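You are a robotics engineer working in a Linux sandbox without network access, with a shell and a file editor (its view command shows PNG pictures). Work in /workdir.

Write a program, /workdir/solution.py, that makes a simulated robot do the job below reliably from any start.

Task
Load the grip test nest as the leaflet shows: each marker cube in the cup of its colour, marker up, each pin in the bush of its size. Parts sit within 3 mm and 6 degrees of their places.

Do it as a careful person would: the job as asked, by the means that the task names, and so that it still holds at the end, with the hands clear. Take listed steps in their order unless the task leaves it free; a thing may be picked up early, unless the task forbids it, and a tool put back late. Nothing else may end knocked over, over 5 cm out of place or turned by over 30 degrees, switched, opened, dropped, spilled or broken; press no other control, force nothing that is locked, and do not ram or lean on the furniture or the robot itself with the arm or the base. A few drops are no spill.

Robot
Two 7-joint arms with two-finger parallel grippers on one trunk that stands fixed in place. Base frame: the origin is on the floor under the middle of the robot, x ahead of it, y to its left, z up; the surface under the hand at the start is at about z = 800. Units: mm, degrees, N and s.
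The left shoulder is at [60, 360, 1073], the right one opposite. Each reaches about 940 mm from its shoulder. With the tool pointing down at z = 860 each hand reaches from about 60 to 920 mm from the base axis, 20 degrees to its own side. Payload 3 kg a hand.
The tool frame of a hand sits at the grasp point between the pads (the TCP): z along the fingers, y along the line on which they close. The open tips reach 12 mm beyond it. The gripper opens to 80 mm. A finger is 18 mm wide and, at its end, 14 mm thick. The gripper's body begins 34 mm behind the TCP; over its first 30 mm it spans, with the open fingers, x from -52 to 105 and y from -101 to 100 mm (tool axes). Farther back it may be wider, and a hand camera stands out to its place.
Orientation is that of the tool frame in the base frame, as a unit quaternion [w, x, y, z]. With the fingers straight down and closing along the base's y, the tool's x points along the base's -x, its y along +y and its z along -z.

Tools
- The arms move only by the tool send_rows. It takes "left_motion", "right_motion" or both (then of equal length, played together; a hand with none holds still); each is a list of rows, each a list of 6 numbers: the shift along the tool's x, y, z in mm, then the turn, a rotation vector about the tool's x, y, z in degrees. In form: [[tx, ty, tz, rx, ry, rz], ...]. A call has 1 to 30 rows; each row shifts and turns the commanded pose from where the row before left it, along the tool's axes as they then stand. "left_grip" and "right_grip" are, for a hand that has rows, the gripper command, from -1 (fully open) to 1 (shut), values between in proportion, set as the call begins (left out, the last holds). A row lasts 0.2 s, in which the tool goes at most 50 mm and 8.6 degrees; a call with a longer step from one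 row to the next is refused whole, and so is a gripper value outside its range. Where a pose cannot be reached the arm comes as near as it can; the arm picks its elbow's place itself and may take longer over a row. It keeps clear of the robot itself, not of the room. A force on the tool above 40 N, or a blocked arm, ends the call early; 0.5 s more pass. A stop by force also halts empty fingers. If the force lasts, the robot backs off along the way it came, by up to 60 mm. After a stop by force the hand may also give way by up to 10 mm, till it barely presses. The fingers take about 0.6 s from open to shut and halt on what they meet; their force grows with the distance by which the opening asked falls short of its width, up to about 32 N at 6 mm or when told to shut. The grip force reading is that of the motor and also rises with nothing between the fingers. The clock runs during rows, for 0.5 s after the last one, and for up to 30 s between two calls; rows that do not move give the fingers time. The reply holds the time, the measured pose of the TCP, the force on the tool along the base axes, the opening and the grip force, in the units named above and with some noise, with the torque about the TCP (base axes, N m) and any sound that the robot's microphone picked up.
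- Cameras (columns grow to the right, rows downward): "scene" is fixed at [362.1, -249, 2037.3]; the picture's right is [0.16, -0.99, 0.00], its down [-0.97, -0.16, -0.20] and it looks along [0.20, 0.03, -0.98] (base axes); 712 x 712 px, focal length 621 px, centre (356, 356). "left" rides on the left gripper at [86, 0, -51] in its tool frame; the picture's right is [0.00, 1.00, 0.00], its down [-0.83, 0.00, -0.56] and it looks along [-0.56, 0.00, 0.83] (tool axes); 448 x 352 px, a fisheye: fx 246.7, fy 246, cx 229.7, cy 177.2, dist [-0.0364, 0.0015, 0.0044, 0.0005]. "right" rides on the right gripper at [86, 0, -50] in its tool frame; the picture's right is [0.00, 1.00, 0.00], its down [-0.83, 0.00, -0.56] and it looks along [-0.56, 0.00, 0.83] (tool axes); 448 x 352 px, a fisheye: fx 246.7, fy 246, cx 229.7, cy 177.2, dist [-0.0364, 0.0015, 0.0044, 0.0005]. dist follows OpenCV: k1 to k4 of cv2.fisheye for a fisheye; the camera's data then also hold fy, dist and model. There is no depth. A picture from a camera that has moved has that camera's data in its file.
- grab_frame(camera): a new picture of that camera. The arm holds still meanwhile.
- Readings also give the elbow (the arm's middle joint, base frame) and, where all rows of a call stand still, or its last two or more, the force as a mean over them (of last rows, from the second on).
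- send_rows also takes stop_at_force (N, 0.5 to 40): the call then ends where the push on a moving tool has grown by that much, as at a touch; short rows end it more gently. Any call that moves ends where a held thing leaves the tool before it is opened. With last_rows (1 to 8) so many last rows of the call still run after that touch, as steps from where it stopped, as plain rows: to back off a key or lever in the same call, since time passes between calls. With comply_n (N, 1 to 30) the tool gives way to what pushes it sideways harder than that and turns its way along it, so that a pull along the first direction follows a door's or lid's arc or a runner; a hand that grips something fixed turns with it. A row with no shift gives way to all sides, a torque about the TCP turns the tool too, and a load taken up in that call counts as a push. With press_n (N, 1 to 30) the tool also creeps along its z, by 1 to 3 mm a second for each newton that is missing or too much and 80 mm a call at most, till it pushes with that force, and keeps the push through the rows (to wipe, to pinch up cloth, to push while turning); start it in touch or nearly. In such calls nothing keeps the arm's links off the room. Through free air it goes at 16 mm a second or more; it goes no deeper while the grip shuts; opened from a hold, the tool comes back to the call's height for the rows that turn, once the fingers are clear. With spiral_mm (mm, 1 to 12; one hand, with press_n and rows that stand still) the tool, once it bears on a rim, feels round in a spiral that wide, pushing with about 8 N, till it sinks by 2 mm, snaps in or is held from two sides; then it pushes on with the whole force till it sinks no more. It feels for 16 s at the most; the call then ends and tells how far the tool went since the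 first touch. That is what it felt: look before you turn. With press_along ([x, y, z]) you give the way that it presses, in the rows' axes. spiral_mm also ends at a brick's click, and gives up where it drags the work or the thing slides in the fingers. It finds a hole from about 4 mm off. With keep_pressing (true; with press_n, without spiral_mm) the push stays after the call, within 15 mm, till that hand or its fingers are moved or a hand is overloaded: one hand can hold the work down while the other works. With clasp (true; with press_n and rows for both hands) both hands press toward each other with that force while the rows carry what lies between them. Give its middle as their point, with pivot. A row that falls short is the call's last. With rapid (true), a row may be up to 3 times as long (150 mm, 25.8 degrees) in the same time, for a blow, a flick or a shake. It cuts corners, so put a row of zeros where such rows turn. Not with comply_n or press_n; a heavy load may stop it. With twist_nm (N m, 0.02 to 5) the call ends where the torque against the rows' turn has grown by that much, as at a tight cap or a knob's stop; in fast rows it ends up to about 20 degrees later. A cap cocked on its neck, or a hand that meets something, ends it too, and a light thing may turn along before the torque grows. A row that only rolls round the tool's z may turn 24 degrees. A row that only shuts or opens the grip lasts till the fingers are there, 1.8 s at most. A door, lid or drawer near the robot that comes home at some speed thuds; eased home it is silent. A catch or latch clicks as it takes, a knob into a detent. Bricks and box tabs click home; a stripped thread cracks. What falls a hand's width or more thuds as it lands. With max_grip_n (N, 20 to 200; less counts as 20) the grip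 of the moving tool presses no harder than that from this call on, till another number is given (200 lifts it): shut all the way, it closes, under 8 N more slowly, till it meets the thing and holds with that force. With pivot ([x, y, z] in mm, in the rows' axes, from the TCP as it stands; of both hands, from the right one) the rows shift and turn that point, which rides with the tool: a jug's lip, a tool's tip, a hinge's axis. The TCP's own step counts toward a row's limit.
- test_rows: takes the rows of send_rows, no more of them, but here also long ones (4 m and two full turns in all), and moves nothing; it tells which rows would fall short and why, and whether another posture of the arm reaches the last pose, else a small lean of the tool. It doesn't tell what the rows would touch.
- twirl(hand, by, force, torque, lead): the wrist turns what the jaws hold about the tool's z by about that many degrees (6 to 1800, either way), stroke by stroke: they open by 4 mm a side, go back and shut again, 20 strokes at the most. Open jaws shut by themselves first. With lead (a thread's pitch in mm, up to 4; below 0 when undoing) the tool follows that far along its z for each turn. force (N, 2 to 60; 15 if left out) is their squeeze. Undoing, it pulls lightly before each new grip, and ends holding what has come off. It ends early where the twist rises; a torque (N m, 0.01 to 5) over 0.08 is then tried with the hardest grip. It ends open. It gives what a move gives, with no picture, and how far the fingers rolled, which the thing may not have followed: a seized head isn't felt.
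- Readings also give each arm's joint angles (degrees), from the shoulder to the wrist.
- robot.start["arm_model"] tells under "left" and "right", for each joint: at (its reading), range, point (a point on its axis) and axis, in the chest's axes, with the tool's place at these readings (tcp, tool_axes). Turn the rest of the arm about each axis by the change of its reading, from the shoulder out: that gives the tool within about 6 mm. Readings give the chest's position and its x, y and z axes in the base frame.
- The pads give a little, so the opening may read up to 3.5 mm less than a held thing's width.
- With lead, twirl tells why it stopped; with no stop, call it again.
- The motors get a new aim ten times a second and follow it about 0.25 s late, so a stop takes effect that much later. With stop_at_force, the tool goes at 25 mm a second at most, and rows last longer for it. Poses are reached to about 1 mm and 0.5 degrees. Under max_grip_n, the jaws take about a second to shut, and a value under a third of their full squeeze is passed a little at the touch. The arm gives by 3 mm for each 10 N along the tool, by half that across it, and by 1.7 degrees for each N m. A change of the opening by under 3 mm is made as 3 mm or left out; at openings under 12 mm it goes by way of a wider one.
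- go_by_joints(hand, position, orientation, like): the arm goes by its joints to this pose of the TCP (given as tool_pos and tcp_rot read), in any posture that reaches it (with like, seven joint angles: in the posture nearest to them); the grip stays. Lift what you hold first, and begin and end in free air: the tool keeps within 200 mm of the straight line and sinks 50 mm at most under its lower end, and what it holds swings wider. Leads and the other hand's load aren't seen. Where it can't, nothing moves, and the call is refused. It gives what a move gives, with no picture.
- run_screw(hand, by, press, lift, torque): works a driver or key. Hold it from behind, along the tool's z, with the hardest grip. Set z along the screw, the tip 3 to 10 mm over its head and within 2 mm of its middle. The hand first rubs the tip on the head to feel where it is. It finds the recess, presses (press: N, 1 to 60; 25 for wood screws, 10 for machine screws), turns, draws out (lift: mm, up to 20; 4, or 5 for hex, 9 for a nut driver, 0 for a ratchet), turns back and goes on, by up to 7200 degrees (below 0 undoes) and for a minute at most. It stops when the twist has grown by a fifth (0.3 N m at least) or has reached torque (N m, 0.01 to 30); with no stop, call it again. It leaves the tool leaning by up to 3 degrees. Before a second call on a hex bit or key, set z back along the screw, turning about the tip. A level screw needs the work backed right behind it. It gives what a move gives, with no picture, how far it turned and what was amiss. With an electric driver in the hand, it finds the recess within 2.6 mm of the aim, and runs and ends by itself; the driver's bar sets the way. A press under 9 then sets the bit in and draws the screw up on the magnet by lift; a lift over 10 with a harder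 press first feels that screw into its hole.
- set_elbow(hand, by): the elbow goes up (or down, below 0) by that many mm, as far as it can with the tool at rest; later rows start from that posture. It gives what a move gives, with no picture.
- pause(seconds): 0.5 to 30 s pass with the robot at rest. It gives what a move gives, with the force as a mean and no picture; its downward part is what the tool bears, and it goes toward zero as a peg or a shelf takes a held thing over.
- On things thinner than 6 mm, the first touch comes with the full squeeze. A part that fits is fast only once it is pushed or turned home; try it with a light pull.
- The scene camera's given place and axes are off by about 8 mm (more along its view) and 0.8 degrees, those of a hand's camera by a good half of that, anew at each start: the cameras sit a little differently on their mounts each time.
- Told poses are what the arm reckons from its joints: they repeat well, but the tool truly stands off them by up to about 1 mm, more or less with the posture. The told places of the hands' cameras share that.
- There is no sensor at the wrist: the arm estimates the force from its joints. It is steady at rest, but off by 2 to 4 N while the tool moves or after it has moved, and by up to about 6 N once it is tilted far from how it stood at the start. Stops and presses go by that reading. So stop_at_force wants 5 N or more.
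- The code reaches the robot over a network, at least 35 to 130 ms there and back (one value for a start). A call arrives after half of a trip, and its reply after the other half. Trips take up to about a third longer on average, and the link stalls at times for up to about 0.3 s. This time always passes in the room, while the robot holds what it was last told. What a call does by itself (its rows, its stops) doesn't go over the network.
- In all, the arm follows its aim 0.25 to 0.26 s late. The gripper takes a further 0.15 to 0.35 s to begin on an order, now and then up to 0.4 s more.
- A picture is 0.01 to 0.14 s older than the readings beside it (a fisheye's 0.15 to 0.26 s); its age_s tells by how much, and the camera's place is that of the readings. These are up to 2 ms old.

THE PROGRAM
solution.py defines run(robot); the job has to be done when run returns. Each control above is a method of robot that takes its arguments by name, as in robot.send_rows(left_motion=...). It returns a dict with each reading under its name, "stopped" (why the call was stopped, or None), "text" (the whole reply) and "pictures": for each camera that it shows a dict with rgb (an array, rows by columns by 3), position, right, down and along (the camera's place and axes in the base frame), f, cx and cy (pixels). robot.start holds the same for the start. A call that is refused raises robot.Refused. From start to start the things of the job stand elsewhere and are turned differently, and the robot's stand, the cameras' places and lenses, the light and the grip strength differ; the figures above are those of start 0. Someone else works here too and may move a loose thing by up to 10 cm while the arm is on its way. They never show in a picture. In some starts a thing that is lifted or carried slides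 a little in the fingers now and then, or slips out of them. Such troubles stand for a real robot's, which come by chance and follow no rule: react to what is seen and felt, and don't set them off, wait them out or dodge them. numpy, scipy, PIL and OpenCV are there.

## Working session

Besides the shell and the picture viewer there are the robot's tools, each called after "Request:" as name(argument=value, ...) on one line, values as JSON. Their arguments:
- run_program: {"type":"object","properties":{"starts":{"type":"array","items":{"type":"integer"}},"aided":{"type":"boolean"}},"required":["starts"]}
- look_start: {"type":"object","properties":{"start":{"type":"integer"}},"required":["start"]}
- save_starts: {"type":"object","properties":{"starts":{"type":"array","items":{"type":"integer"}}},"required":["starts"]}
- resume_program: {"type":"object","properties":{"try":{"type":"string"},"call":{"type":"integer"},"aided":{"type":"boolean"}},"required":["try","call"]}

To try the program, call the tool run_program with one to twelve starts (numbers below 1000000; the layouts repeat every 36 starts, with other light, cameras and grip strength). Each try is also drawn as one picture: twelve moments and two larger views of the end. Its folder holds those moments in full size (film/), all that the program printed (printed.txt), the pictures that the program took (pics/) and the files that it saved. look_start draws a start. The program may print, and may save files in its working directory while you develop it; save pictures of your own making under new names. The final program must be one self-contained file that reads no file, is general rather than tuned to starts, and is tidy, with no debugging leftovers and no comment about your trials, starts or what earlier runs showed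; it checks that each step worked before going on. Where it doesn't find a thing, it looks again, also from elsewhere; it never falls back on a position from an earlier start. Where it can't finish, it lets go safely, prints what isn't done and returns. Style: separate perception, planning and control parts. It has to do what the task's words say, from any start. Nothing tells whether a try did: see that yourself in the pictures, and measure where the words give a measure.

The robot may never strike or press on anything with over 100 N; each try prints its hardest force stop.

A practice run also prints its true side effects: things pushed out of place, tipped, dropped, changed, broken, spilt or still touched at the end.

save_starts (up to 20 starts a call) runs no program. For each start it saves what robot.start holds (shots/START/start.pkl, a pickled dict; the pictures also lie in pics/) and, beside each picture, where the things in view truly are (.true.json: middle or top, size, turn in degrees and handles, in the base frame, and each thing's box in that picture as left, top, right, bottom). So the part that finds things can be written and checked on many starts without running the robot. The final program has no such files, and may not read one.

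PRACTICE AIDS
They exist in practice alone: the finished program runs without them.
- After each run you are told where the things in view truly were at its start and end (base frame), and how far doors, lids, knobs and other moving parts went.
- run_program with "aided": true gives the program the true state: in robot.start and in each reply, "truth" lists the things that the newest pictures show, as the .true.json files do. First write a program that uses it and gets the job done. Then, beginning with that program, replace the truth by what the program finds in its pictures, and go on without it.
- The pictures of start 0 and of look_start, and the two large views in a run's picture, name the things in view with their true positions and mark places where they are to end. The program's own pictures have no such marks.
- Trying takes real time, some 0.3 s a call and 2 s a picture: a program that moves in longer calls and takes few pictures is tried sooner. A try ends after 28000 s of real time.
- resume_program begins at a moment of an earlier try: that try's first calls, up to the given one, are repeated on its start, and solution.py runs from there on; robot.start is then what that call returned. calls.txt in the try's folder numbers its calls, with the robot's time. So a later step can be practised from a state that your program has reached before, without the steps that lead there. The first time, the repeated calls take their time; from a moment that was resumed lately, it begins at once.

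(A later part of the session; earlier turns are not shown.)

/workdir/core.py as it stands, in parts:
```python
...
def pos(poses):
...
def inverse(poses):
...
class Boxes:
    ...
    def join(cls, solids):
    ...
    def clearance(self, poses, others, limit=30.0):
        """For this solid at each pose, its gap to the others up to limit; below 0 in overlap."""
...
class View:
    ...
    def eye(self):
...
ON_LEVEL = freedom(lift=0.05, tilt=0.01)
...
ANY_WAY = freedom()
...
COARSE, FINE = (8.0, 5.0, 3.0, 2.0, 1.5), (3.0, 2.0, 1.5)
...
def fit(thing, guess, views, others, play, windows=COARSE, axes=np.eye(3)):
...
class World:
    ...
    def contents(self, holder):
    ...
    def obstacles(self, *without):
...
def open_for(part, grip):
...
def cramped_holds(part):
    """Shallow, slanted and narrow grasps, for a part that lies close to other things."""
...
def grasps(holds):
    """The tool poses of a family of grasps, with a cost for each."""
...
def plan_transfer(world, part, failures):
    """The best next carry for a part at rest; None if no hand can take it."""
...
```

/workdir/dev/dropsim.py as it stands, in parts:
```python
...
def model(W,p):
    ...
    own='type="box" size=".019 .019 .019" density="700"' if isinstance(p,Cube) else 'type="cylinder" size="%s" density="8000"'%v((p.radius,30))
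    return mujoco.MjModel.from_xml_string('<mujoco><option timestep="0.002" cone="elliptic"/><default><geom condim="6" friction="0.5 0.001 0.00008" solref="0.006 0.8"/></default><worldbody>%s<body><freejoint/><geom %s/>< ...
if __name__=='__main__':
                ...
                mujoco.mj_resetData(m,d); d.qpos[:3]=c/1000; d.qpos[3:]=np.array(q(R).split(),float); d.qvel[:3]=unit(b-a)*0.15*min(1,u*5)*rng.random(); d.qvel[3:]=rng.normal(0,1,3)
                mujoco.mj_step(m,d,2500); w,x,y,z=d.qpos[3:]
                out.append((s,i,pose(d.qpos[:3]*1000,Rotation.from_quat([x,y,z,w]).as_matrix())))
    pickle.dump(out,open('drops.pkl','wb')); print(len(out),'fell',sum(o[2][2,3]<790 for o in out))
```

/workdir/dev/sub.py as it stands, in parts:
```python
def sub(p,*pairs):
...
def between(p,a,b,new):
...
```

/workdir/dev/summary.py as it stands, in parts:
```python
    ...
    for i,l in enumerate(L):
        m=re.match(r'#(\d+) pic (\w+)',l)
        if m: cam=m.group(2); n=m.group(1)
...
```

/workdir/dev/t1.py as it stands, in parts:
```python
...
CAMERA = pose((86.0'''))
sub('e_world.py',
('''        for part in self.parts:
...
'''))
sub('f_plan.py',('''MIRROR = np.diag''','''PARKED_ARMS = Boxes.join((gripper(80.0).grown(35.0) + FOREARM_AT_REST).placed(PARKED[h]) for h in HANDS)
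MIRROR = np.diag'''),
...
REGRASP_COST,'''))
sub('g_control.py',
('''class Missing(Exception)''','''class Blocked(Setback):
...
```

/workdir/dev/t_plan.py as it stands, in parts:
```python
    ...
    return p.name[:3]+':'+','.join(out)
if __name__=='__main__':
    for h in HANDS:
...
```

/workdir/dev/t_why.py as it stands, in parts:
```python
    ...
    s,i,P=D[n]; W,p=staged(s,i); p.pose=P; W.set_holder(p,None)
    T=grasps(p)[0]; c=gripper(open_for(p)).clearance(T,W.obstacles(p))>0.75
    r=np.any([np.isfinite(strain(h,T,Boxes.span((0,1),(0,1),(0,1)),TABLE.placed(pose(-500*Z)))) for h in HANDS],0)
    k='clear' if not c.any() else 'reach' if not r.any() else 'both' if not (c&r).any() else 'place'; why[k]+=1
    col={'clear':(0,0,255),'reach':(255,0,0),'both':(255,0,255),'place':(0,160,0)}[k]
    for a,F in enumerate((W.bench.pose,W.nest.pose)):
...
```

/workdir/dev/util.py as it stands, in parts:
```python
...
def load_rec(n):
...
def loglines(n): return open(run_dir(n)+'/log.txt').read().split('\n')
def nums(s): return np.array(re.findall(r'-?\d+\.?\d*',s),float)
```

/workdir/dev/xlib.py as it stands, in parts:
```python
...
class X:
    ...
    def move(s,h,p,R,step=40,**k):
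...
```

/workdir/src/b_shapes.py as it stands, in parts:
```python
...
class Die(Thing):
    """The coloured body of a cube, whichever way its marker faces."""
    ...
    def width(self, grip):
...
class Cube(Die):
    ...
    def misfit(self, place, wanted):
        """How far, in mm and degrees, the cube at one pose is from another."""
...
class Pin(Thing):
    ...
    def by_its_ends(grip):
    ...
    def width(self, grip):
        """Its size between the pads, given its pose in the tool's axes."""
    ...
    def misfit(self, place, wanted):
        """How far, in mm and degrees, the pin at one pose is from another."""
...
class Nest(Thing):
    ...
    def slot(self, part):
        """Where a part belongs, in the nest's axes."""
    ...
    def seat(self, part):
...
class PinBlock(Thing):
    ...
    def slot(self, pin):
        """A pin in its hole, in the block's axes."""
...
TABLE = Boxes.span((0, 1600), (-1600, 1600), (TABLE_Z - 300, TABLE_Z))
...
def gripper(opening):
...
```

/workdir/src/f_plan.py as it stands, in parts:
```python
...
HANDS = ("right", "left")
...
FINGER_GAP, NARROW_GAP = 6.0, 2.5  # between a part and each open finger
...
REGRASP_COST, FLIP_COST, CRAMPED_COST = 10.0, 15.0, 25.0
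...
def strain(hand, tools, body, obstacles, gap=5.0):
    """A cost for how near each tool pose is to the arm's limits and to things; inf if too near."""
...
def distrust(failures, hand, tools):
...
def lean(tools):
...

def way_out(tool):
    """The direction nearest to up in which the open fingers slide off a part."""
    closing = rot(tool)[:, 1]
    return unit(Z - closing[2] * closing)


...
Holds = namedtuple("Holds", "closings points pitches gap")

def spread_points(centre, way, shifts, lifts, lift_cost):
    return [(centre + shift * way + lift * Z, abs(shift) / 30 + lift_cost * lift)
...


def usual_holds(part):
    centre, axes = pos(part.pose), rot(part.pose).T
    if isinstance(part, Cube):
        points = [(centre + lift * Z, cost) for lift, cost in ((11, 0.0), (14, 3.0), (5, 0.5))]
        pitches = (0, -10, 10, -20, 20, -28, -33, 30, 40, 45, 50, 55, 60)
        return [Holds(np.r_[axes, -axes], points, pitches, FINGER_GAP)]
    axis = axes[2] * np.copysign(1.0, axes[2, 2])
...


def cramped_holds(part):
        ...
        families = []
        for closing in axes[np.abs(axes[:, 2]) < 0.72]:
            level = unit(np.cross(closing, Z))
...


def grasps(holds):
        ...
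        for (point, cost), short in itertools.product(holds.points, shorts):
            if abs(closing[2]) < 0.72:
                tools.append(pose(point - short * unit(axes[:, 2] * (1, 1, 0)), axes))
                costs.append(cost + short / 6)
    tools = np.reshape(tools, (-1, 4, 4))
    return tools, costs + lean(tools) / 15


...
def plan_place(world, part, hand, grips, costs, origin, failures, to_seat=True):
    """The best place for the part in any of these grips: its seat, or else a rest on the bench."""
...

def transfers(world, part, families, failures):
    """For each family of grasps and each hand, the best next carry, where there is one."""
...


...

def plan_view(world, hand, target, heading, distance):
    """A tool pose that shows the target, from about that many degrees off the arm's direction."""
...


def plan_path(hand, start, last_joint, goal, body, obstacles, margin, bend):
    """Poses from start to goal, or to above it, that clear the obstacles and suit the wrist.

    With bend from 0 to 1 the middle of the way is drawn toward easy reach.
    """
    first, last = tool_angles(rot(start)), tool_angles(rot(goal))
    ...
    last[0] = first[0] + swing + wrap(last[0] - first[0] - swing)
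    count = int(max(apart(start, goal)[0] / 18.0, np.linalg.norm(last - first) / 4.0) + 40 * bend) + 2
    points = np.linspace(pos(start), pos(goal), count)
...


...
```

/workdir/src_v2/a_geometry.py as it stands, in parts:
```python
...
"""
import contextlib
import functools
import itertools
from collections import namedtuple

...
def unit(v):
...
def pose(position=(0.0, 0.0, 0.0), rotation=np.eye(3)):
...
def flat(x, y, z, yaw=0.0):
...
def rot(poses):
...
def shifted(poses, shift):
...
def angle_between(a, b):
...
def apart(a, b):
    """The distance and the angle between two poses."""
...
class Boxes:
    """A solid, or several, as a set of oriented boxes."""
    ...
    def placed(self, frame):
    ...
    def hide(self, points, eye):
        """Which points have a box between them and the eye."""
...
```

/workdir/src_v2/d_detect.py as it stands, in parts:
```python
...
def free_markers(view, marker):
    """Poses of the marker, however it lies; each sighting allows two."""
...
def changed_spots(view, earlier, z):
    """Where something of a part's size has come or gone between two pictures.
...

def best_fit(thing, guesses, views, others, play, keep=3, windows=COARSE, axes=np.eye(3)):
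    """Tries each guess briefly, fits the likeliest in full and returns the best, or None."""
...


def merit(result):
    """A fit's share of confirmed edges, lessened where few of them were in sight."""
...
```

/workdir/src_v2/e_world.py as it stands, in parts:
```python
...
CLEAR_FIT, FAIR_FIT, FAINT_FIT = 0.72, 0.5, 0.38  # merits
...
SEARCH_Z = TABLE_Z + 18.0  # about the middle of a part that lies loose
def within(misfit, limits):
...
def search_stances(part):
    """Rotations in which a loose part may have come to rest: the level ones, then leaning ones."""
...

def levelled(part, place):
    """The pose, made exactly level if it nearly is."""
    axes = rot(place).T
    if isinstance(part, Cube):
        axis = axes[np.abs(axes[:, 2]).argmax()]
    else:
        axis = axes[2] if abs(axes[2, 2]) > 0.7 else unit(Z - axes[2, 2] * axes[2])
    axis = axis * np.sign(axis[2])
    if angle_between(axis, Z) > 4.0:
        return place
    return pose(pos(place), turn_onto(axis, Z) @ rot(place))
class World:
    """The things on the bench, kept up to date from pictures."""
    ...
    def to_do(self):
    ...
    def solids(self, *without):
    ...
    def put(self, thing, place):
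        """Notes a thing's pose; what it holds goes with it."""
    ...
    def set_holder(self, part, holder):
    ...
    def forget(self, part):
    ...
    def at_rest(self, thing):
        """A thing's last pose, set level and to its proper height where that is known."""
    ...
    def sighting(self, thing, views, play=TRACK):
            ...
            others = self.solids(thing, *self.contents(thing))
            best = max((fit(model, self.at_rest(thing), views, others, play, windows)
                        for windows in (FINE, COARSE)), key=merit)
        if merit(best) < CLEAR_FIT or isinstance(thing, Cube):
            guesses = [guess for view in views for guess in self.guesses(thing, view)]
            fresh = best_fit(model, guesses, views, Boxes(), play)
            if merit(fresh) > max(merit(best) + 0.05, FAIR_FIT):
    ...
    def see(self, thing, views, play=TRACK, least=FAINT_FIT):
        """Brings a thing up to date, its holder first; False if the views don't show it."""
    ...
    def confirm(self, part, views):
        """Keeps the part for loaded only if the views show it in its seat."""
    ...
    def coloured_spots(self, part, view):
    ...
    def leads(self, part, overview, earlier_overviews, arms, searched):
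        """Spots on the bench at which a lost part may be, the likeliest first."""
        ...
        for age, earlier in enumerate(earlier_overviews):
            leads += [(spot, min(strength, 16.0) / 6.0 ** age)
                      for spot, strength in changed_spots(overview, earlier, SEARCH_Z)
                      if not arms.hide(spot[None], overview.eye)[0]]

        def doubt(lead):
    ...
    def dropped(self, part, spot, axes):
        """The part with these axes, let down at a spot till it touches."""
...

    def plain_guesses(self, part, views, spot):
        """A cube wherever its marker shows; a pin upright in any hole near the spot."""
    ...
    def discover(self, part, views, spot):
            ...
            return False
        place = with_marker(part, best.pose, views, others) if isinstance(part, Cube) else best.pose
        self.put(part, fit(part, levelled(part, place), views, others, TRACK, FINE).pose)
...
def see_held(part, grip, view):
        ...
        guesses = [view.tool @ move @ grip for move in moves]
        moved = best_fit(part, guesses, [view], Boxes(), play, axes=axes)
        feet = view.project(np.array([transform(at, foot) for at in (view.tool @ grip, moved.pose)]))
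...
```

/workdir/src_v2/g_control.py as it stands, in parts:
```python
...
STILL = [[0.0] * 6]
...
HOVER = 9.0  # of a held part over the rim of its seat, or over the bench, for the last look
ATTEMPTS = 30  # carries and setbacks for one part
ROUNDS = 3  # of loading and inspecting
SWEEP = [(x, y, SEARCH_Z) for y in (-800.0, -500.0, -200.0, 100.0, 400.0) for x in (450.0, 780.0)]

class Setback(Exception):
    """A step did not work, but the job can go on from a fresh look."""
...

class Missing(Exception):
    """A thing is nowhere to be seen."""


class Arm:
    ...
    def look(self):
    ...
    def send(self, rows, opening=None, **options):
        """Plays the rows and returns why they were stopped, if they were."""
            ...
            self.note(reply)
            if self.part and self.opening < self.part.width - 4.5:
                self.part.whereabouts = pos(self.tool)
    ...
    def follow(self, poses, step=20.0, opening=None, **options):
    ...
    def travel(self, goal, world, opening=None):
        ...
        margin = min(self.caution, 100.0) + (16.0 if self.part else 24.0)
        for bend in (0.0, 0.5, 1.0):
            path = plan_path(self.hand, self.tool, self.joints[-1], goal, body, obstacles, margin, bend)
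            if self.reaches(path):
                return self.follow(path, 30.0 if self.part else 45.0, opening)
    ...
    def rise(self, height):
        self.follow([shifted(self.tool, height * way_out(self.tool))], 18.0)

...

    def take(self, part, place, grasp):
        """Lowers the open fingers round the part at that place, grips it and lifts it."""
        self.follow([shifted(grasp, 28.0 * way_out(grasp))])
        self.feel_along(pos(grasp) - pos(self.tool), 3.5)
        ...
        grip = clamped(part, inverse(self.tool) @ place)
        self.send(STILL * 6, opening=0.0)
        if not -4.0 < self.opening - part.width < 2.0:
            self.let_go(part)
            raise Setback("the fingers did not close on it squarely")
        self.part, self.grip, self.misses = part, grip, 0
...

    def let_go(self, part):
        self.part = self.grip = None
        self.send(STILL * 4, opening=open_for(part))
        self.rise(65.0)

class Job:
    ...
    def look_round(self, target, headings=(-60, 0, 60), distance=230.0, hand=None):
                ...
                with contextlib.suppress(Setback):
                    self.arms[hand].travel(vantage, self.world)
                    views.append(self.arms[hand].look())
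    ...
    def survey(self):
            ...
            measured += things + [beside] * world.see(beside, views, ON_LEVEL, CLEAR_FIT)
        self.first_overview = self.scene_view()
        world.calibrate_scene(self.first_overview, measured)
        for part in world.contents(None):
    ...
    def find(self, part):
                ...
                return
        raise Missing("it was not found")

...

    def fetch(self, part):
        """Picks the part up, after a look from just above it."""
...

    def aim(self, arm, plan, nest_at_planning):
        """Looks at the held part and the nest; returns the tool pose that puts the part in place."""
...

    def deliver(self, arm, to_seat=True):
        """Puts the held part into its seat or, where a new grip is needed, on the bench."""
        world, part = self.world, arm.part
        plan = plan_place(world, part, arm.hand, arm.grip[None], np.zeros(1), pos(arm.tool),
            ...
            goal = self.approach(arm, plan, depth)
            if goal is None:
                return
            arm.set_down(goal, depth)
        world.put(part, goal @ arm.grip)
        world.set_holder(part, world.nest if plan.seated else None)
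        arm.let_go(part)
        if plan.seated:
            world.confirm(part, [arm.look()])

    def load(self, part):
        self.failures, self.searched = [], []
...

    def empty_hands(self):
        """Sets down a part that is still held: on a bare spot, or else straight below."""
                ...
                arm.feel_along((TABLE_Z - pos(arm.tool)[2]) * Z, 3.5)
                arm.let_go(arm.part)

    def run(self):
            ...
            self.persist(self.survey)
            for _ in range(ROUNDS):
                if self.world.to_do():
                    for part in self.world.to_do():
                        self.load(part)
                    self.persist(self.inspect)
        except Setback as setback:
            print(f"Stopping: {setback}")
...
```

```bash
cd /workdir/dev && python - <<'E'
s=open('t_why.py').read()
s=s.replace("""    T=grasps(p)[0]; c=gripper(open_for(p)).clearance(T,W.obstacles(p))>0.75
""","""    G=[(grasps(h)[0],h.gap) for h in cramped_holds(p)]; T=np.concatenate([g[0] for g in G])
    c=np.concatenate([gripper(p.width(inverse(t[0])@P)+2*g).clearance(t,W.obstacles(p))>0.75 for t,g in G])
    for u in W.contents(W.nest): u.pose=None
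    if plan_transfer(W,p,[]): why['unload']+=1; continue
""").replace("why[k]+=1\n    col","why[k]+=1; print(n,s,p.name,k,pos(P).round(),end='; ')\n    col")
open('t_why.py','w').write(s)
E
export OMP_NUM_THREADS=1 OPENBLAS_NUM_THREADS=1; python t_why.py none2.pkl
```

```text
28 0 brass clear [863. 288. 809.]; 117 3 copper clear [ 691. -290.  819.]; 156 4 brass clear [855. 185. 809.]; 187 5 steel clear [ 890. -209.  807.]; 213 6 copper clear [910. -78. 810.]; 310 9 copper clear [ 851. -126.  811.]; 440 13 steel clear [861. 161. 806.]; 445 13 brass clear [1003.  225.  809.]; 539 16 steel both [ 930. -241.  807.]; 564 17 copper clear [820.  59. 811.]; 571 17 steel clear [ 842. -184.  807.]; 600 18 steel clear [829. 109. 807.]; 601 18 steel clear [747.  32. 807.]; 602 18 steel clear [ 708. -403.  815.]; 604 18 brass clear [823.  73. 809.]; 605 18 brass clear [795.  34. 809.]; 607 18 brass clear [ 864. -237.  808.]; 660 20 copper clear [910. 133. 810.]; 731 22 steel clear [ 691. -364.  814.]; 825 25 steel clear [ 836. -466.  806.]; 857 26 steel clear [ 797. -264.  815.]; 888 27 steel clear [819. 184. 806.]; 889 27 steel clear [803.  97. 807.]; 924 28 brass clear [804. 241. 808.]; 927 28 brass clear [ 836. -265.  809.]; 956 29 brass clear [1032.  391.  809.]; 983 30 copper reach [ 999. -270.  811.]; 987 30 steel clear [1041.  389.  807.]; 1050 32 steel clear [ 828. -187.  807.]; 1081 33 steel clear [ 702. -160.  807.]; 1147 35 steel clear [894.  70. 807.]; Counter({'clear': 29, 'unload': 25, 'both': 1, 'reach': 1})
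```

View /workdir/v/a.png

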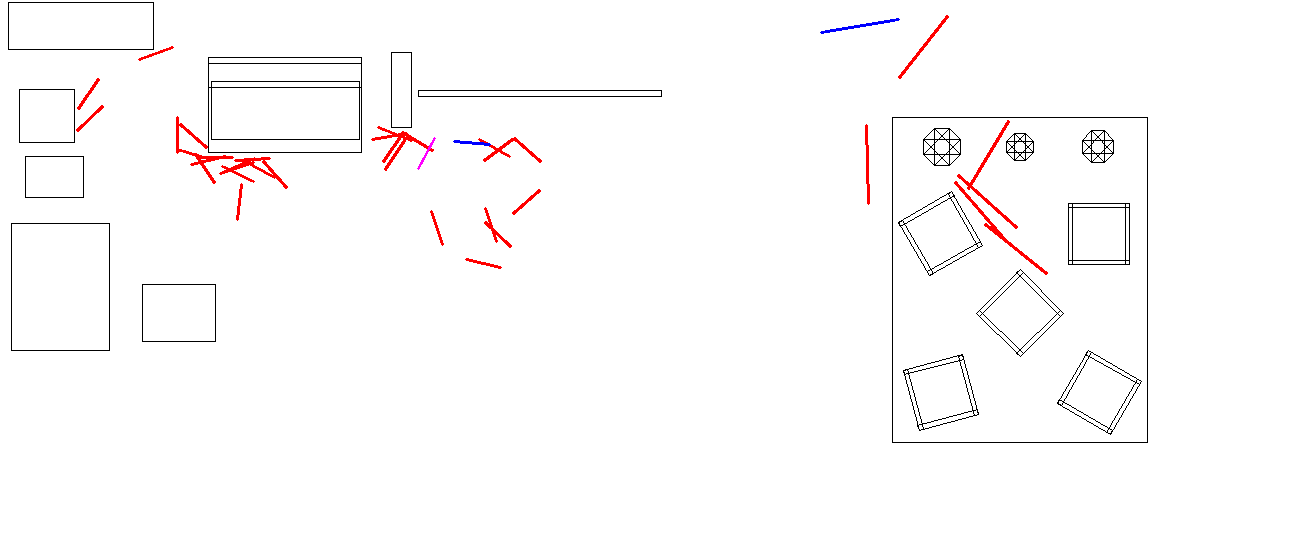

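```bash
cd /workdir && python - <<'E'
import glob,re,numpy as np
for d in sorted(glob.glob('runs/0*/log.txt')):
    L=open(d).read().split('\n'); last=None; pend=None; out=[]
    for l in L:
        m=re.match(r'#\d+ \d+s [lr] \d+ \[(.*?)\]',l)
        if m: last=np.array(m.group(1).split(','),float)
        if 'INJECT' in l or ('slipped' in l and pend is None): pend=(last,'inj' if 'INJ' in l else 'nat')
        m=re.match(r'\s+DISCOVER (\w+) \[.*?\] \d True \[(.*?)\] y\S+ t(\S+)( m\S+)? (\w+)',l)
        if m and pend is not None:
            p=np.array(m.group(2).split(),float); out.append('%s %s d%.0f z%.0f t%.0f%s %s'%(pend[1],m.group(1)[:3],np.hypot(*(p-pend[0])[:2]),p[2],float(m.group(3)),m.group(4) or '',m.group(5)[:4].replace('None',''))); pend=None
    if out: print(d[5:17],' | '.join(out))
E
```

```text
008_start30/ nat ste d19 z829 t0 m0.90 
009_start101 nat ste d1 z836 t4 m0.67 pin | nat bra d63 z836 t0 m0.88 
009_start102 nat cop d52 z810 t90 m0.94 
009_start106 nat blu d1 z822 t170 m0.59  | nat blu d56 z818 t0 m0.94  | nat ora d44 z840 t59 m0.89  | nat cop d54 z830 t0 m0.92  | nat ste d3 z854 t6 m0.48 
010_start104 nat red d135 z818 t180 m0.74  | nat bra d50 z831 t0 m0.92 
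010_start108 nat yel d3 z827 t0 m0.96 rack
011_start13/ inj yel d72 z819 t90 m0.89  | inj red d66 z833 t64 m0.97  | inj ora d87 z827 t0 m0.98  | inj cop d75 z860 t0 m0.85  | inj cop d63 z810 t90 m0.93  | inj ste d85 z808 t90 m0.67  | inj bra d45 z808 t90 m0.91 
011_start2/l inj blu d88 z819 t0 m0.96  | inj yel d87 z840 t0 m0.98  | inj red d109 z832 t66 m0.93  | inj gre d70 z819 t0 m0.98  | nat ora d48 z840 t0 m0.95  | inj ste d387 z829 t90 m0.58  | inj bra d76 z809 t90 m0.94 
011_start9/l nat blu d2 z820 t0 m0.88  | inj blu d75 z819 t0 m0.87  | nat blu d44 z819 t0 m0.91  | inj yel d80 z820 t0 m0.96  | nat red d48 z866 t0 m0.82  | inj cop d55 z811 t90 m0.82  | inj cop d55 z810 t90 m0.91  | nat ste d42 z838 t0 m0.79  | inj bra d58 z808 t90 m0.94 
```

```bash
cd /workdir/dev && export OMP_NUM_THREADS=1 OPENBLAS_NUM_THREADS=1 && sed -i 's/friction="0.5 0.001 0.00008"/friction="0.5 0.002 0.0005"/; s/out.append((s,i,pose(d.qpos\[:3\]\*1000/dist.append((i,np.hypot(*(d.qpos[:2]*1000-c[:2])))); out.append((s,i,pose(d.qpos[:3]*1000/; s/out=\[\]/out=[]; dist=[]/; s/mj_step(m,d,2500)/mj_step(m,d,1500)/' dropsim.py && echo "    print(np.percentile([x for i,x in dist if i>4],(25,50,75,95)))" >> dropsim.py && python dropsim.py && timeout 500 python t_cover.py && python t_why.py none.pkl
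```

```text
1152 fell 0
[ 9.46 39.27 50.77 75.24]
1152 none 40 max t 2.3
cube level  1/263; pin level  12/250; cube level up rack 0/146; cube tilt up rack 0/114; cube level up nest 0/79; pin level up pin block 0/56; pin level up nest 18/36; cube tilt up nest 0/26; cube level up  0/26; cube tilt nest 0/26; pin tilt nest 3/13; pin level bench 4/12; pin level rack 1/7; pin level pin block 1/5
24 0 steel clear [781. 208. 807.]; 153 4 steel clear [816. 148. 807.]; 156 4 brass clear [849. 188. 809.]; 440 13 steel clear [857. 166. 806.]; 445 13 brass both [913. 195. 809.]; 602 18 steel clear [ 710. -408.  815.]; 605 18 brass clear [796.  35. 808.]; 607 18 brass clear [ 865. -232.  808.]; 762 23 steel clear [860. -38. 807.]; 857 26 steel clear [ 803. -260.  815.]; 888 27 steel clear [816. 184. 807.]; 889 27 steel clear [797. 101. 806.]; 1063 33 yellow clear [850. -64. 819.]; 1081 33 steel clear [ 703. -157.  807.]; 1147 35 steel both [886.  79. 807.]; Counter({'unload': 25, 'clear': 13, 'both': 2})
```

```bash
cd /workdir && n=$(grep -n "squarely" runs/011_start2/log.txt | head -1 | cut -d: -f1); grep -c squarely runs/011_start2/log.txt; sed -n "$((n-13)),$((n))p" runs/011_start2/log.txt | sed -E 's/\s+/ /g' | cut -c1-170; grep -nE "DISCOVER steel.*True \[ ?5[89]" runs/011_start2/log.txt | head -5;  grep -nE "DISCOVER (orange|copper).*True" runs/011_start13/log.txt | head -8; grep -nE "^#[0-9]+ pic scene" runs/011_start13/log.txt | sed -n '6,14p' | tr '\n' ' '
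```

```text
5
#1085 pic right
#1087 1817s r 11 [648.3, -688.5, 956.6] [34.2 -0.2 0.1] w 24.7 F [2.3, -1.1, -1.3] q [-32 28 3 96 -1 56 -63] 
#1088 pic right
 DISCOVER steel [ 683.36 -664.87 818. ] 3 True [ 695.45 -670.14 820.69] y-146.3 t51.1 m0.55 None 4.4s
PLAN steel right seat=True cost 4.3 0.1s
#1090 1825s r 16 [689.1, -660.4, 924.2] [-57.8 -22. 0.2] w 24.7 F [-0.9, -1.2, 2.0] q [ -1 31 -25 107 -1 26 38] ['right_grip'] 
#1091 pic right
 sight steel 1 [ 698.42 -671.34 824. ] y-146.3 t51.1 m0.67 n37 d [ 2.97 -1.21 3.32 -0.02 0.07 -0.07] 0.0s
#1092 1827s r 6 [693.3, -662.0, 860.1] [-58. -21.9 -0.2] w 24.7 F [1.0, -0.3, 1.9] q [ -3 38 -22 106 1 20 38] 
#1093 1829s r 10 [692.4, -662.6, 833.4] [-58. -21.8 -0.2] w 24.7 F [0.3, -0.2, 1.2] q [ -4 42 -22 105 2 18 38] ['stop_at_force'] 
#1094 1832s r 6 [692.3, -662.6, 833.5] [-58. -21.8 -0.2] w 0.0 F [0.4, -0.1, 1.4] q [ -4 42 -22 105 2 18 38] ['right_grip'] 
#1095 1833s r 4 [692.3, -662.6, 833.5] [-58. -21.9 -0.2] w 25.0 F [0.3, -0.1, 1.4] q [ -4 42 -22 105 2 18 38] ['right_grip'] 
#1096 1835s r 7 [691.8, -662.0, 898.3] [-58. -21.8 -0.2] w 25.0 F [0.2, 0.4, -0.3] q [ -2 34 -24 107 0 24 37] 
SETBACK the fingers did not close on it squarely
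355:   DISCOVER orange [ 586.1  -273.48  818.  ] 3 True [ 588.42 -271.19  827.28] y-105.8 t0.0 m0.98 None 0.8s
373:   DISCOVER orange [654.87 -61.07 818.  ] 3 True [ 587.72 -271.86  827.21] y-106.0 t0.1 m0.95 None 0.3s
391:   DISCOVER orange [ 586.06 -273.49  818.  ] 3 True [ 588.58 -271.2   827.23] y-105.9 t0.0 m0.98 None 0.6s
409:   DISCOVER orange [ 661.71 -386.9   818.  ] 3 True [ 588.75 -271.06  827.36] y-105.9 t0.1 m0.95 None 0.4s
427:   DISCOVER orange [ 562.39 -275.35  818.  ] 3 True [ 588.8  -271.33  826.81] y-105.5 t0.1 m0.97 None 0.6s
445:   DISCOVER orange [ 639.34 -275.24  818.  ] 3 True [ 588.38 -271.08  827.38] y-106.0 t0.1 m0.98 None 0.6s
463:   DISCOVER orange [ 539.92 -403.95  818.  ] 3 True [ 589.06 -271.08  826.91] y-106.0 t0.0 m0.97 None 0.6s
481:   DISCOVER orange [654.81 -61.12 818.  ] 3 True [ 587.74 -271.26  827.08] y-105.7 t0.0 m0.95 None 0.4s
220:#151 pic scene 242:#166 pic scene 285:#198 pic scene 320:#221 pic scene 342:#236 pic scene 360:#249 pic scene 378:#262 pic scene 396:#275 pic scene 414:#288 pic scene 
```

```bash
cd /workdir/dev && cat > x.py <<'E'
from sub import *
# ---------- perception
between('d_detect.py','def best_fit(','def merit','''def fits(thing, guesses, views, others, play, keep=3, windows=COARSE, axes=np.eye(3)):
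    """Tries each guess briefly and fits the likeliest in full."""
    if len(guesses) > keep:
        brief = (windows[0], 3.0)
        trials = [fit(thing, guess, views, others, play, brief, axes) for guess in guesses]
        guesses = [trial.pose for trial in sorted(trials, key=merit, reverse=True)[:keep]]
    return [fit(thing, guess, views, others, play, windows, axes) for guess in guesses]


def best_of(results):
    return max(results, key=merit, default=None)


''')
sub('e_world.py',
("""            best = max((fit(model, self.at_rest(thing), views, others, play, windows)
                        for windows in (FINE, COARSE)), key=merit)""",
"""            best = best_of(fit(model, self.at_rest(thing), views, others, play, windows)
                           for windows in (FINE, COARSE))"""),
("fresh = best_fit(model, guesses, views, Boxes(), play)","fresh = best_of(fits(model, guesses, views, Boxes(), play))"),
("moved = best_fit(part, guesses, [view], Boxes(), play, axes=axes)","moved = best_of(fits(part, guesses, [view], Boxes(), play, axes=axes))"),
("""            leads += [(spot, min(strength, 16.0) / 6.0 ** age)
                      for spot, strength in changed_spots(overview, earlier, SEARCH_Z)
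                      if not arms.hide(spot[None], overview.eye)[0]]
""","""            for spot, strength in changed_spots(overview, earlier, SEARCH_Z):
                if arms.hide(spot[None], overview.eye)[0]:  # they never park quite alike
                    strength /= 6.0
                leads.append((spot, min(strength, 16.0) / 6.0 ** age))
"""),
("""    if isinstance(part, Cube):
        normal = axes[np.abs(axes[:, 1]).argmax()]""","""    if isinstance(part, Cube) or part.by_its_ends(grip):
        normal = axes[np.abs(axes[:, 1]).argmax()]"""),
("""def levelled(part, place):
    \"\"\"The pose, made exactly level if it nearly is.\"\"\"
    axes = rot(place).T
    if isinstance(part, Cube):
        axis = axes[np.abs(axes[:, 2]).argmax()]
    else:
        axis = axes[2] if abs(axes[2, 2]) > 0.7 else unit(Z - axes[2, 2] * axes[2])
    axis = axis * np.sign(axis[2])
    if angle_between(axis, Z) > 4.0:
""","""def top_side(part, place):
    \"\"\"The direction that would point straight up if the part at that pose lay level.\"\"\"
    axes = rot(place).T
    if isinstance(part, Cube):
        axis = axes[np.abs(axes[:, 2]).argmax()]
    else:
        axis = axes[2] if abs(axes[2, 2]) > 0.7 else unit(Z - axes[2, 2] * axes[2])
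    return axis * np.sign(axis[2])


def levelled(part, place):
    \"\"\"The pose, made exactly level if it nearly is.\"\"\"
    axis = top_side(part, place)
    if angle_between(axis, Z) > 4.0:
"""))
between('e_world.py','    def plain_guesses(','        place = with_marker','''    def open_holes(self, part):
        """The part's pose in each vacant hole that is wide enough for it."""
        return [holder.pose @ holder.slot(pin) for holder in (self.block, self.nest)
                for pin in self.parts if isinstance(pin, Pin) and isinstance(part, Pin)
                and pin.radius >= part.radius and pin.holder is not holder]

    def plain_guesses(self, part, views, spot):
        """A cube wherever its marker shows; a pin upright in any hole near the spot."""
        if isinstance(part, Cube):
            return [marker @ pose(-part.HALF * Z)
                    for view in views for marker in free_markers(view, part.marker)]
        return [shifted(hole, lift * Z) for hole in self.open_holes(part) for lift in (0.0, 15.0)
                if np.linalg.norm((pos(hole) - spot)[:2]) < 70.0]

    def could_rest(self, part, place):
        """Whether the part at that pose is borne by something and sunk into nothing."""
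        for hole in self.open_holes(part):
            offset = pos(place) - pos(hole)
            if np.hypot(*offset[:2]) < 14.0 and -4.0 < offset[2] < 26.0 and abs(place[2, 2]) > 0.85:
                return True
        table, things, furniture = (
            part.solid.clearance(place[None], solid)[0] for solid in
            (TABLE, self.solids(part, self.bench), self.bench.solid.placed(self.bench.pose)))
        if min(table, things) < -3.5:
            return False
        level = angle_between(top_side(part, place), Z) < 6.0
        return min(things, furniture) < 4.0 or (level and table < 3.5)

    def discover(self, part, views, spot):
        """Looks for a loose part near a spot, however it may stand, lie or lean."""
        for holder in (self.nest, self.rack, self.block):
            if holder.solid.placed(holder.pose).distance(spot[None]) < 70.0:
                self.see(holder, views, ON_LEVEL)
        others = self.solids(part)

        def likeliest(model, guesses):
            results = fits(model, guesses, views, others, ANY_WAY, 8)
            return best_of(result for result in results if self.could_rest(part, result.pose))

        best = likeliest(part, self.plain_guesses(part, views, spot))
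        body = Die(part.name) if isinstance(part, Cube) else part
        spots = [spot, *(spot + 12.0 * way for way in (X, Y, -X, -Y))]
        spots += [patch for view in views[:1] for patch in self.coloured_spots(part, view)[:2]]
        for stances in search_stances(part):
            if merit(best) < CLEAR_FIT:
                guesses = [self.dropped(part, point, axes) for axes in stances for point in spots]
                best = best_of([best, likeliest(body, guesses)])
        if merit(best) < FAIR_FIT:
            return False
''')
# ---------- planning
sub('f_plan.py',
('''def way_out(tool):
    """The direction nearest to up in which the open fingers slide off a part."""
    closing = rot(tool)[:, 1]
    return unit(Z - closing[2] * closing)
''','''def drawn_back(tools, distance):
    """Tool poses moved by that much, as nearly up as the open fingers slide off a part."""
    closing = rot(tools)[..., 1]
    return shifted(tools, distance * unit(Z - closing[..., 2:] * closing))
'''),
("def plan_path(hand, start, last_joint, goal, body, obstacles, margin, bend):","def plan_path(hand, start, last_joint, goal, body, obstacles, margin, bend, other_way):"),
("""    With bend from 0 to 1 the middle of the way is drawn toward easy reach.
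""","""    With bend from 0 to 1 the middle of the way is drawn toward easy reach.  With other_way the
    hand turns against the sense that the arm's model suggests.
"""),
("""    count = int(max(apart(start""","""    if other_way:
        last[0] -= np.copysign(360.0, last[0] - first[0])
    count = int(max(apart(start"""))
between('f_plan.py','def transfers(','def plan_view','''def transfers(world, part, families, failures, to_seat):
    """For each family of grasps and each hand, the best next carry, where there is one."""
    obstacles = world.obstacles(part)
    for holds in families:
        tools, own_costs = grasps(holds)
        grips = inverse(tools) @ part.pose
        opening = part.width(grips[0]) + 2 * holds.gap
        body = gripper(opening)
        for hand in HANDS:
            costs = own_costs + strain(hand, tools, body, obstacles) + distrust(failures, hand, tools)
            usable = np.argsort(costs)[:min(np.isfinite(costs).sum(), 400)]
            for distance in (15.0, 40.0):
                usable = usable[body.clearance(drawn_back(tools[usable], distance), obstacles, 1.0) > 0]
            if len(usable):
                plan = plan_place(world, part, hand, grips[usable], costs[usable], pos(part.pose),
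                                  failures, to_seat)
                if plan:
                    yield plan._replace(opening=opening)


def plan_transfer(world, part, failures=(), to_seat=True):
    """The best next carry for a part at rest; None if no hand can take it."""
    plans = list(transfers(world, part, usual_holds(part), failures, to_seat))
    if not any(plan.cost < CRAMPED_COST + REGRASP_COST for plan in plans):
        plans += [plan._replace(cost=plan.cost + CRAMPED_COST)
                  for plan in transfers(world, part, cramped_holds(part), failures, to_seat)]
    return min(plans, key=lambda plan: plan.cost, default=None)


def in_the_way(world, part):
    """The fewest of the parts loaded last that have to leave the nest for a hand to get at one."""
    trial = copy.deepcopy(world)
    stuck, loaded = trial.parts[world.parts.index(part)], world.contents(world.nest)[::-1]
    for count, other in enumerate(trial.contents(trial.nest)[::-1], 1):
        trial.forget(other)
        if plan_transfer(trial, stuck, to_seat=False):
            return loaded[:count]
    return []


''')
sub('f_plan.py',
("        return [Holds(np.r_[axes, -axes], points, pitches, FINGER_GAP)]","        return [Holds(np.r_[sideways(axes), -sideways(axes)], points, pitches, FINGER_GAP)]"),
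("        for closing in axes[np.abs(axes[:, 2]) < 0.72]:","        for closing in sideways(axes):"),
("def spread_points(",'''def sideways(directions):
    """Those of the directions along which the fingers can close: the ones that are not steep."""
    return np.array([direction for direction in directions if abs(direction[2]) < 0.81])


def spread_points('''),
("""            if abs(closing[2]) < 0.72:
                tools.append(pose(point - short * unit(axes[:, 2] * (1, 1, 0)), axes))
                costs.append(cost + short / 6)
    tools = np.reshape(tools, (-1, 4, 4))
""","""            tools.append(pose(point - short * unit(axes[:, 2] * (1, 1, 0)), axes))
            costs.append(cost + short / 6)
    tools = np.array(tools)
"""))
sub('a_geometry.py',("import contextlib\n","import contextlib\nimport copy\n"),("from collections import namedtuple","from collections import Counter, namedtuple"))
# ---------- control
sub('g_control.py',
("ATTEMPTS = 30  # carries and setbacks for one part\nROUNDS = 3  # of loading and inspecting\n",
 "ATTEMPTS = 24  # picks, carries and setbacks in one round\nROUNDS = 4  # for each part\n"),
('''class Missing(Exception):
    """A thing is nowhere to be seen."""
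''','''class DeadEnd(Exception):
    """More tries of the same kind would not help with a part."""


class Stuck(DeadEnd):
    """No hand can take the part where it lies."""
'''),
("if self.part and self.opening < self.part.width - 4.5:","if self.part and self.opening < self.part.width(self.grip) - 4.5:"),
("""        for bend in (0.0, 0.5, 1.0):
            path = plan_path(self.hand, self.tool, self.joints[-1], goal, body, obstacles, margin, bend)
""","""        for other_way, bend in itertools.product((False, True), (0.0, 0.5, 1.0)):
            path = plan_path(self.hand, self.tool, self.joints[-1], goal, body, obstacles, margin,
                             bend, other_way)
"""),
("self.follow([shifted(self.tool, height * way_out(self.tool))], 18.0)","self.follow([drawn_back(self.tool, height)], 18.0)"),
("""    def take(self, part, place, grasp):""","""    def take(self, part, place, grasp):"""),
("self.follow([shifted(grasp, 28.0 * way_out(grasp))])","self.follow([drawn_back(grasp, 28.0)])"),
("""        self.send(STILL * 6, opening=0.0)
        if not -4.0 < self.opening - part.width < 2.0:
            self.let_go(part)
""","""        opened = self.opening
        self.send(STILL * 6, opening=0.0)
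        if not -4.0 < self.opening - part.width(grip) < 2.0:
            self.send(STILL * 4, opening=opened)
            self.rise(65.0)
"""),
("""    def let_go(self, part):
        self.part = self.grip = None
        self.send(STILL * 4, opening=open_for(part))
""","""    def let_go(self):
        opening = open_for(self.part, self.grip)
        self.part = self.grip = None
        self.send(STILL * 4, opening=opening)
"""),
("self.arms[hand].travel(vantage, self.world)","self.arms[hand].travel(vantage, self.world, opening=80.0)"),
('raise Missing("it was not found")','raise DeadEnd("it was not found")'),
("        arm.let_go(part)\n        if plan.seated:\n            world.confirm(part, [arm.look()])\n","        arm.let_go()\n        if plan.seated:\n            world.confirm(part, [arm.look()])\n        return True\n"),
("            if goal is None:\n                return\n","            if goal is None:\n                return False\n"),
('''    def deliver(self, arm, to_seat=True):
        """Puts the held part into its seat or, where a new grip is needed, on the bench."""
''','''    def deliver(self, arm, to_seat):
        """Puts the held part into its seat or on the bench; False if that needs a new plan."""
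'''),
("arm.let_go(arm.part)","arm.let_go()"))
between('g_control.py','    def fetch(self','    def aim(','''    def choose_transfer(self, part, to_seat):
        """The next carry; the part is searched for where it is lost or seems out of reach."""
        for _ in range(2):
            if part.pose is not None:
                plan = plan_transfer(self.world, part, self.failures, to_seat)
                if plan:
                    return plan
                self.world.forget(part)
            self.find(part)
        plan = plan_transfer(self.world, part, self.failures, to_seat)
        if plan is None:
            raise Stuck("no hand can take it where it lies")
        return plan

    def fetch(self, part, to_seat):
        """Picks the part up, after a look from just above it."""
        world = self.world
        for _ in range(4):
            plan = self.choose_transfer(part, to_seat)
            if to_seat and part.holder is world.nest:
                return
            self.make_way_for(plan.hand)
            arm, expected = self.arms[plan.hand], part.pose
            with self.trying(arm, expected @ inverse(plan.grip)):
                arm.travel(drawn_back(expected @ inverse(plan.grip), 70.0), world, plan.opening)
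                if not world.see(part, [arm.look()]):
                    self.overview()
                    if within(part.misfit(part.pose, expected), (6.0, 6.0)):
                        world.forget(part)
                    continue
                place = world.at_rest(part)
                grasp = place @ inverse(plan.grip)
                clear = gripper(plan.opening).clearance(grasp[None], world.obstacles(part))[0] > 0
                if clear and within(part.misfit(place, expected), (6.0, 6.0)):
                    world.forget(part)
                    return arm.take(part, place, grasp)
        raise Setback("it does not stay in one place")

''')
between('g_control.py','    def load(self','    def empty_hands','''    def move(self, part, to_seat=True):
        """Brings the part into its seat or else onto a bare spot, going on after setbacks."""
        self.failures = []
        for arm in self.arms.values():
            arm.caution = 0.0
        overview = self.persist(self.overview)
        if part.pose is not None:
            self.overview_before_part = overview
        for _ in range(ATTEMPTS):
            try:
                if self.holding_arm():
                    self.searched = []
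                    if self.deliver(self.holding_arm(), to_seat) and not to_seat:
                        return
                elif to_seat and part.holder is self.world.nest:
                    return
                else:
                    self.fetch(part, to_seat)
            except Setback as setback:
                print(f"{part.name}: {setback}")
                if isinstance(setback, Blocked):
                    with contextlib.suppress(Setback):
                        self.overview()
        self.empty_hands()
        raise DeadEnd("there were too many setbacks")

    def load(self, part):
        """Seats the part; one that lies between loaded parts is first dug out from among them."""
        try:
            self.move(part)
        except Stuck:
            blockers = in_the_way(self.world, part)
            if not blockers:
                raise
            print(f"{part.name}: making room by taking out", ", ".join(b.name for b in blockers))
            for other in [*blockers, part]:
                self.move(other, to_seat=False)

    def load_all(self):
        """Keeps loading the first part in the leaflet's order that is not in the nest."""
        rounds = Counter()
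        while pending := [part for part in self.world.to_do() if rounds[part] < ROUNDS]:
            part = pending[0]
            rounds[part] += 1
            try:
                self.load(part)
            except DeadEnd as dead_end:
                print(f"{part.name}: {dead_end}")
            if not self.world.to_do():
                self.persist(self.inspect)

''')
sub('g_control.py',("""            for _ in range(ROUNDS):
                if self.world.to_do():
                    for part in self.world.to_do():
                        self.load(part)
                    self.persist(self.inspect)
""","""            self.load_all()
"""),
("        self.first_overview = self.scene_view()\n","        self.first_overview = self.overview_before_part = self.scene_view()\n"))
E
python x.py && ../build.sh && cat > t_disc.py <<'E'
"""replays the discover calls of a recorded run"""
from util import *
import time
def replay(n,want,limit):
    V,M=load_rec(n); L=loglines(n); W=World(); P={p.name:p for p in W.parts}; T={t.name:t for t in W.fixtures+W.parts}; pics=[]; done=0; cur=None
    for l in L:
        m=re.match(r'#(\d+) pic (\w+)',l)
        if m: pics.append(int(m.group(1)))
        m=re.match(r'\s+sight (.+?) \d \[(.*?)\] y(\S+) t(\S+)',l)
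        if m and T[m.group(1)] in W.fixtures and (V[pics[-1]].cam!='scene' or T[m.group(1)].pose is None or m.group(1)=='bench'): W.put(T[m.group(1)],flat(*nums(m.group(2))[:2],800,float(m.group(3))))
        m=re.match(r'\s+CHECK (\w+) \[',l)
        if m: P[m.group(1)].pose=W.nest.seat(P[m.group(1)]); W.set_holder(P[m.group(1)],W.nest)
        m=re.match(r'PLACE (\w+)',l)
        if m: W.forget(P[m.group(1)])
        m=re.match(r'\s+DISCOVER (\w+) \[(.*?)\] (\d) (.*)',l)
        if m:
            p=P[m.group(1)]; W.forget(p)
            if want(p.name,m.group(4)) and done<limit:
                done+=1; t=time.time(); vs=[V[k] for k in pics[-int(m.group(3)):]]; r=W.discover(p,vs,nums(m.group(2)))
                print(n,p.name,re.sub(r'\s+',' ',m.group(4))[:52],'=>',r and '%s t%.0f m%.2f'%(pos(p.pose).round(),angle_between(rot(p.pose)[:,2],Z),merit(fit(p,p.pose,vs,W.solids(p),ON_LEVEL*.001,(1.5,)))),'%.0fs'%(time.time()-t),flush=True); W.forget(p)
if __name__=='__main__':
    a=sys.argv[1]
    if a=='false': replay((11,2),lambda p,r:p=='steel' and r.startswith('True'),18)
    if a=='true':
        for n in ((9,101),(9,106),(10,104),(11,9)): replay(n,lambda p,r:r.startswith('True'),20)
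E
export OMP_NUM_THREADS=1 OPENBLAS_NUM_THREADS=1; (python t_disc.py false > ../v/o1.txt 2>&1 &  python t_disc.py true > ../v/o2.txt 2>&1; wait); cut -d' ' -f3- ../v/o1.txt ../v/o2.txt
```

```text
steel True [810.13 286.85 828.7 ] y7.6 t90.0 m0.58 None 4. => False 8s
steel True [817.39 260.78 823.9 ] y7.0 t90.0 m0.72 None 4. => [813. 270. 838.] t77 m0.28 10s
steel True [814.67 263.16 832.13] y10.2 t103.1 m0.24 None  => False 8s
steel True [809.48 299.26 827.79] y8.0 t90.0 m0.53 None 5. => False 8s
steel True [811.27 288.43 827.62] y7.9 t90.0 m0.56 None 4. => False 8s
steel True [807.16 303.9 829.73] y8.5 t90.1 m0.50 None 8.0 => False 7s
steel True [810.5 284.96 829.33] y7.9 t90.0 m0.58 None 8.0 => False 9s
steel True [810.58 287.36 831.62] y7.9 t90.0 m0.42 None 2. => False 8s
steel True [ 718.01 -542.13 800.48] y90.8 t89.8 m0.63 None => False 6s
steel True [ 722.11 -541.64 798.67] y90.9 t95.2 m0.63 None => False 5s
steel True [ 717.25 -542.5 798.96] y89.8 t90.1 m0.68 None  => False 5s
steel True [ 728.26 -663.19 800.28] y90.2 t89.9 m0.61 None => False 6s
steel True [ 727.81 -675.51 821.87] y86.8 t80.2 m0.57 None => [ 727. -665.  804.] t90 m0.57 7s
steel True [ 667.96 -665.27 797.66] y90.2 t90.0 m0.53 None => False 7s
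steel True [ 668.07 -665.01 798.38] y90.0 t90.0 m0.51 None => False 6s
steel True [ 667.66 -664.93 799.29] y89.9 t90.1 m0.51 None => False 5s
steel True [ 809.29 -518.59 799.32] y-0.8 t90.0 m0.49 None => False 6s
steel True [ 718.44 -542.6 799.78] y89.8 t89.8 m0.62 None  => False 7s
steel True [840.34 244.05 836.4 ] y-107.8 t4.5 m0.67 pin b => [840. 244. 837.] t5 m0.69 9s
brass True [849.3 269.04 836.13] y4.5 t0.1 m0.88 None 4.8s => False 6s
blue True [ 709.34 -895.41 821.73] y-2.6 t169.6 m0.59 Non => False 7s
blue True [ 685.62 -846.09 818.05] y-96.0 t0.0 m0.94 None => [ 686. -846.  818.] t0 m0.94 0s
orange True [ 707.89 -211.12 839.74] y-104.0 t58.8 m0.89 No => [ 708. -211.  840.] t59 m0.89 0s
copper True [683.59 35.37 830.27] y-0.1 t0.1 m0.92 None 1.5 => [684.  35. 830.] t0 m0.92 2s
steel True [669.88 163.25 854.05] y-0.2 t5.9 m0.48 None 6. => [670. 164. 836.] t0 m0.73 0s
red True [ 616.5 -207.99 818.28] y-3.8 t179.9 m0.74 None => [ 616. -208.  818.] t180 m0.75 2s
brass True [642.67 109.67 830.57] y-0.0 t0.2 m0.92 None 2. => [643. 110. 831.] t0 m0.92 3s
blue True [ 711.18 -747.04 819.53] y-92.3 t0.3 m0.88 None => [ 711. -747.  820.] t0 m0.88 1s
blue True [ 649.82 -495.9 819.39] y-81.8 t0.3 m0.87 None  => [ 650. -496.  819.] t0 m0.87 1s
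blue True [ 626.93 -400.7 819.46] y-74.4 t0.2 m0.91 None  => [ 627. -401.  819.] t0 m0.91 1s
yellow True [611.81 -69.61 819.63] y-95.9 t0.1 m0.96 None 1 => [612. -70. 820.] t0 m0.97 1s
red True [673.82 79.6 865.62] y-94.7 t0.1 m0.82 None 0.7 => [674.  80. 866.] t0 m0.81 1s
copper True [554.06 8.59 810.64] y56.7 t90.1 m0.82 None 1.4 => [554.   9. 811.] t90 m0.83 2s
copper True [473.28 23.25 810.31] y84.7 t90.1 m0.91 None 1. => [473.  23. 810.] t90 m0.91 3s
steel True [ 620.3 -160.78 837.89] y-0.0 t0.1 m0.79 None 1 => [ 620. -161.  838.] t0 m0.79 2s
brass True [528.81 -30.7 808.5 ] y11.6 t90.0 m0.94 None 2. => [529. -31. 809.] t90 m0.93 2s
```

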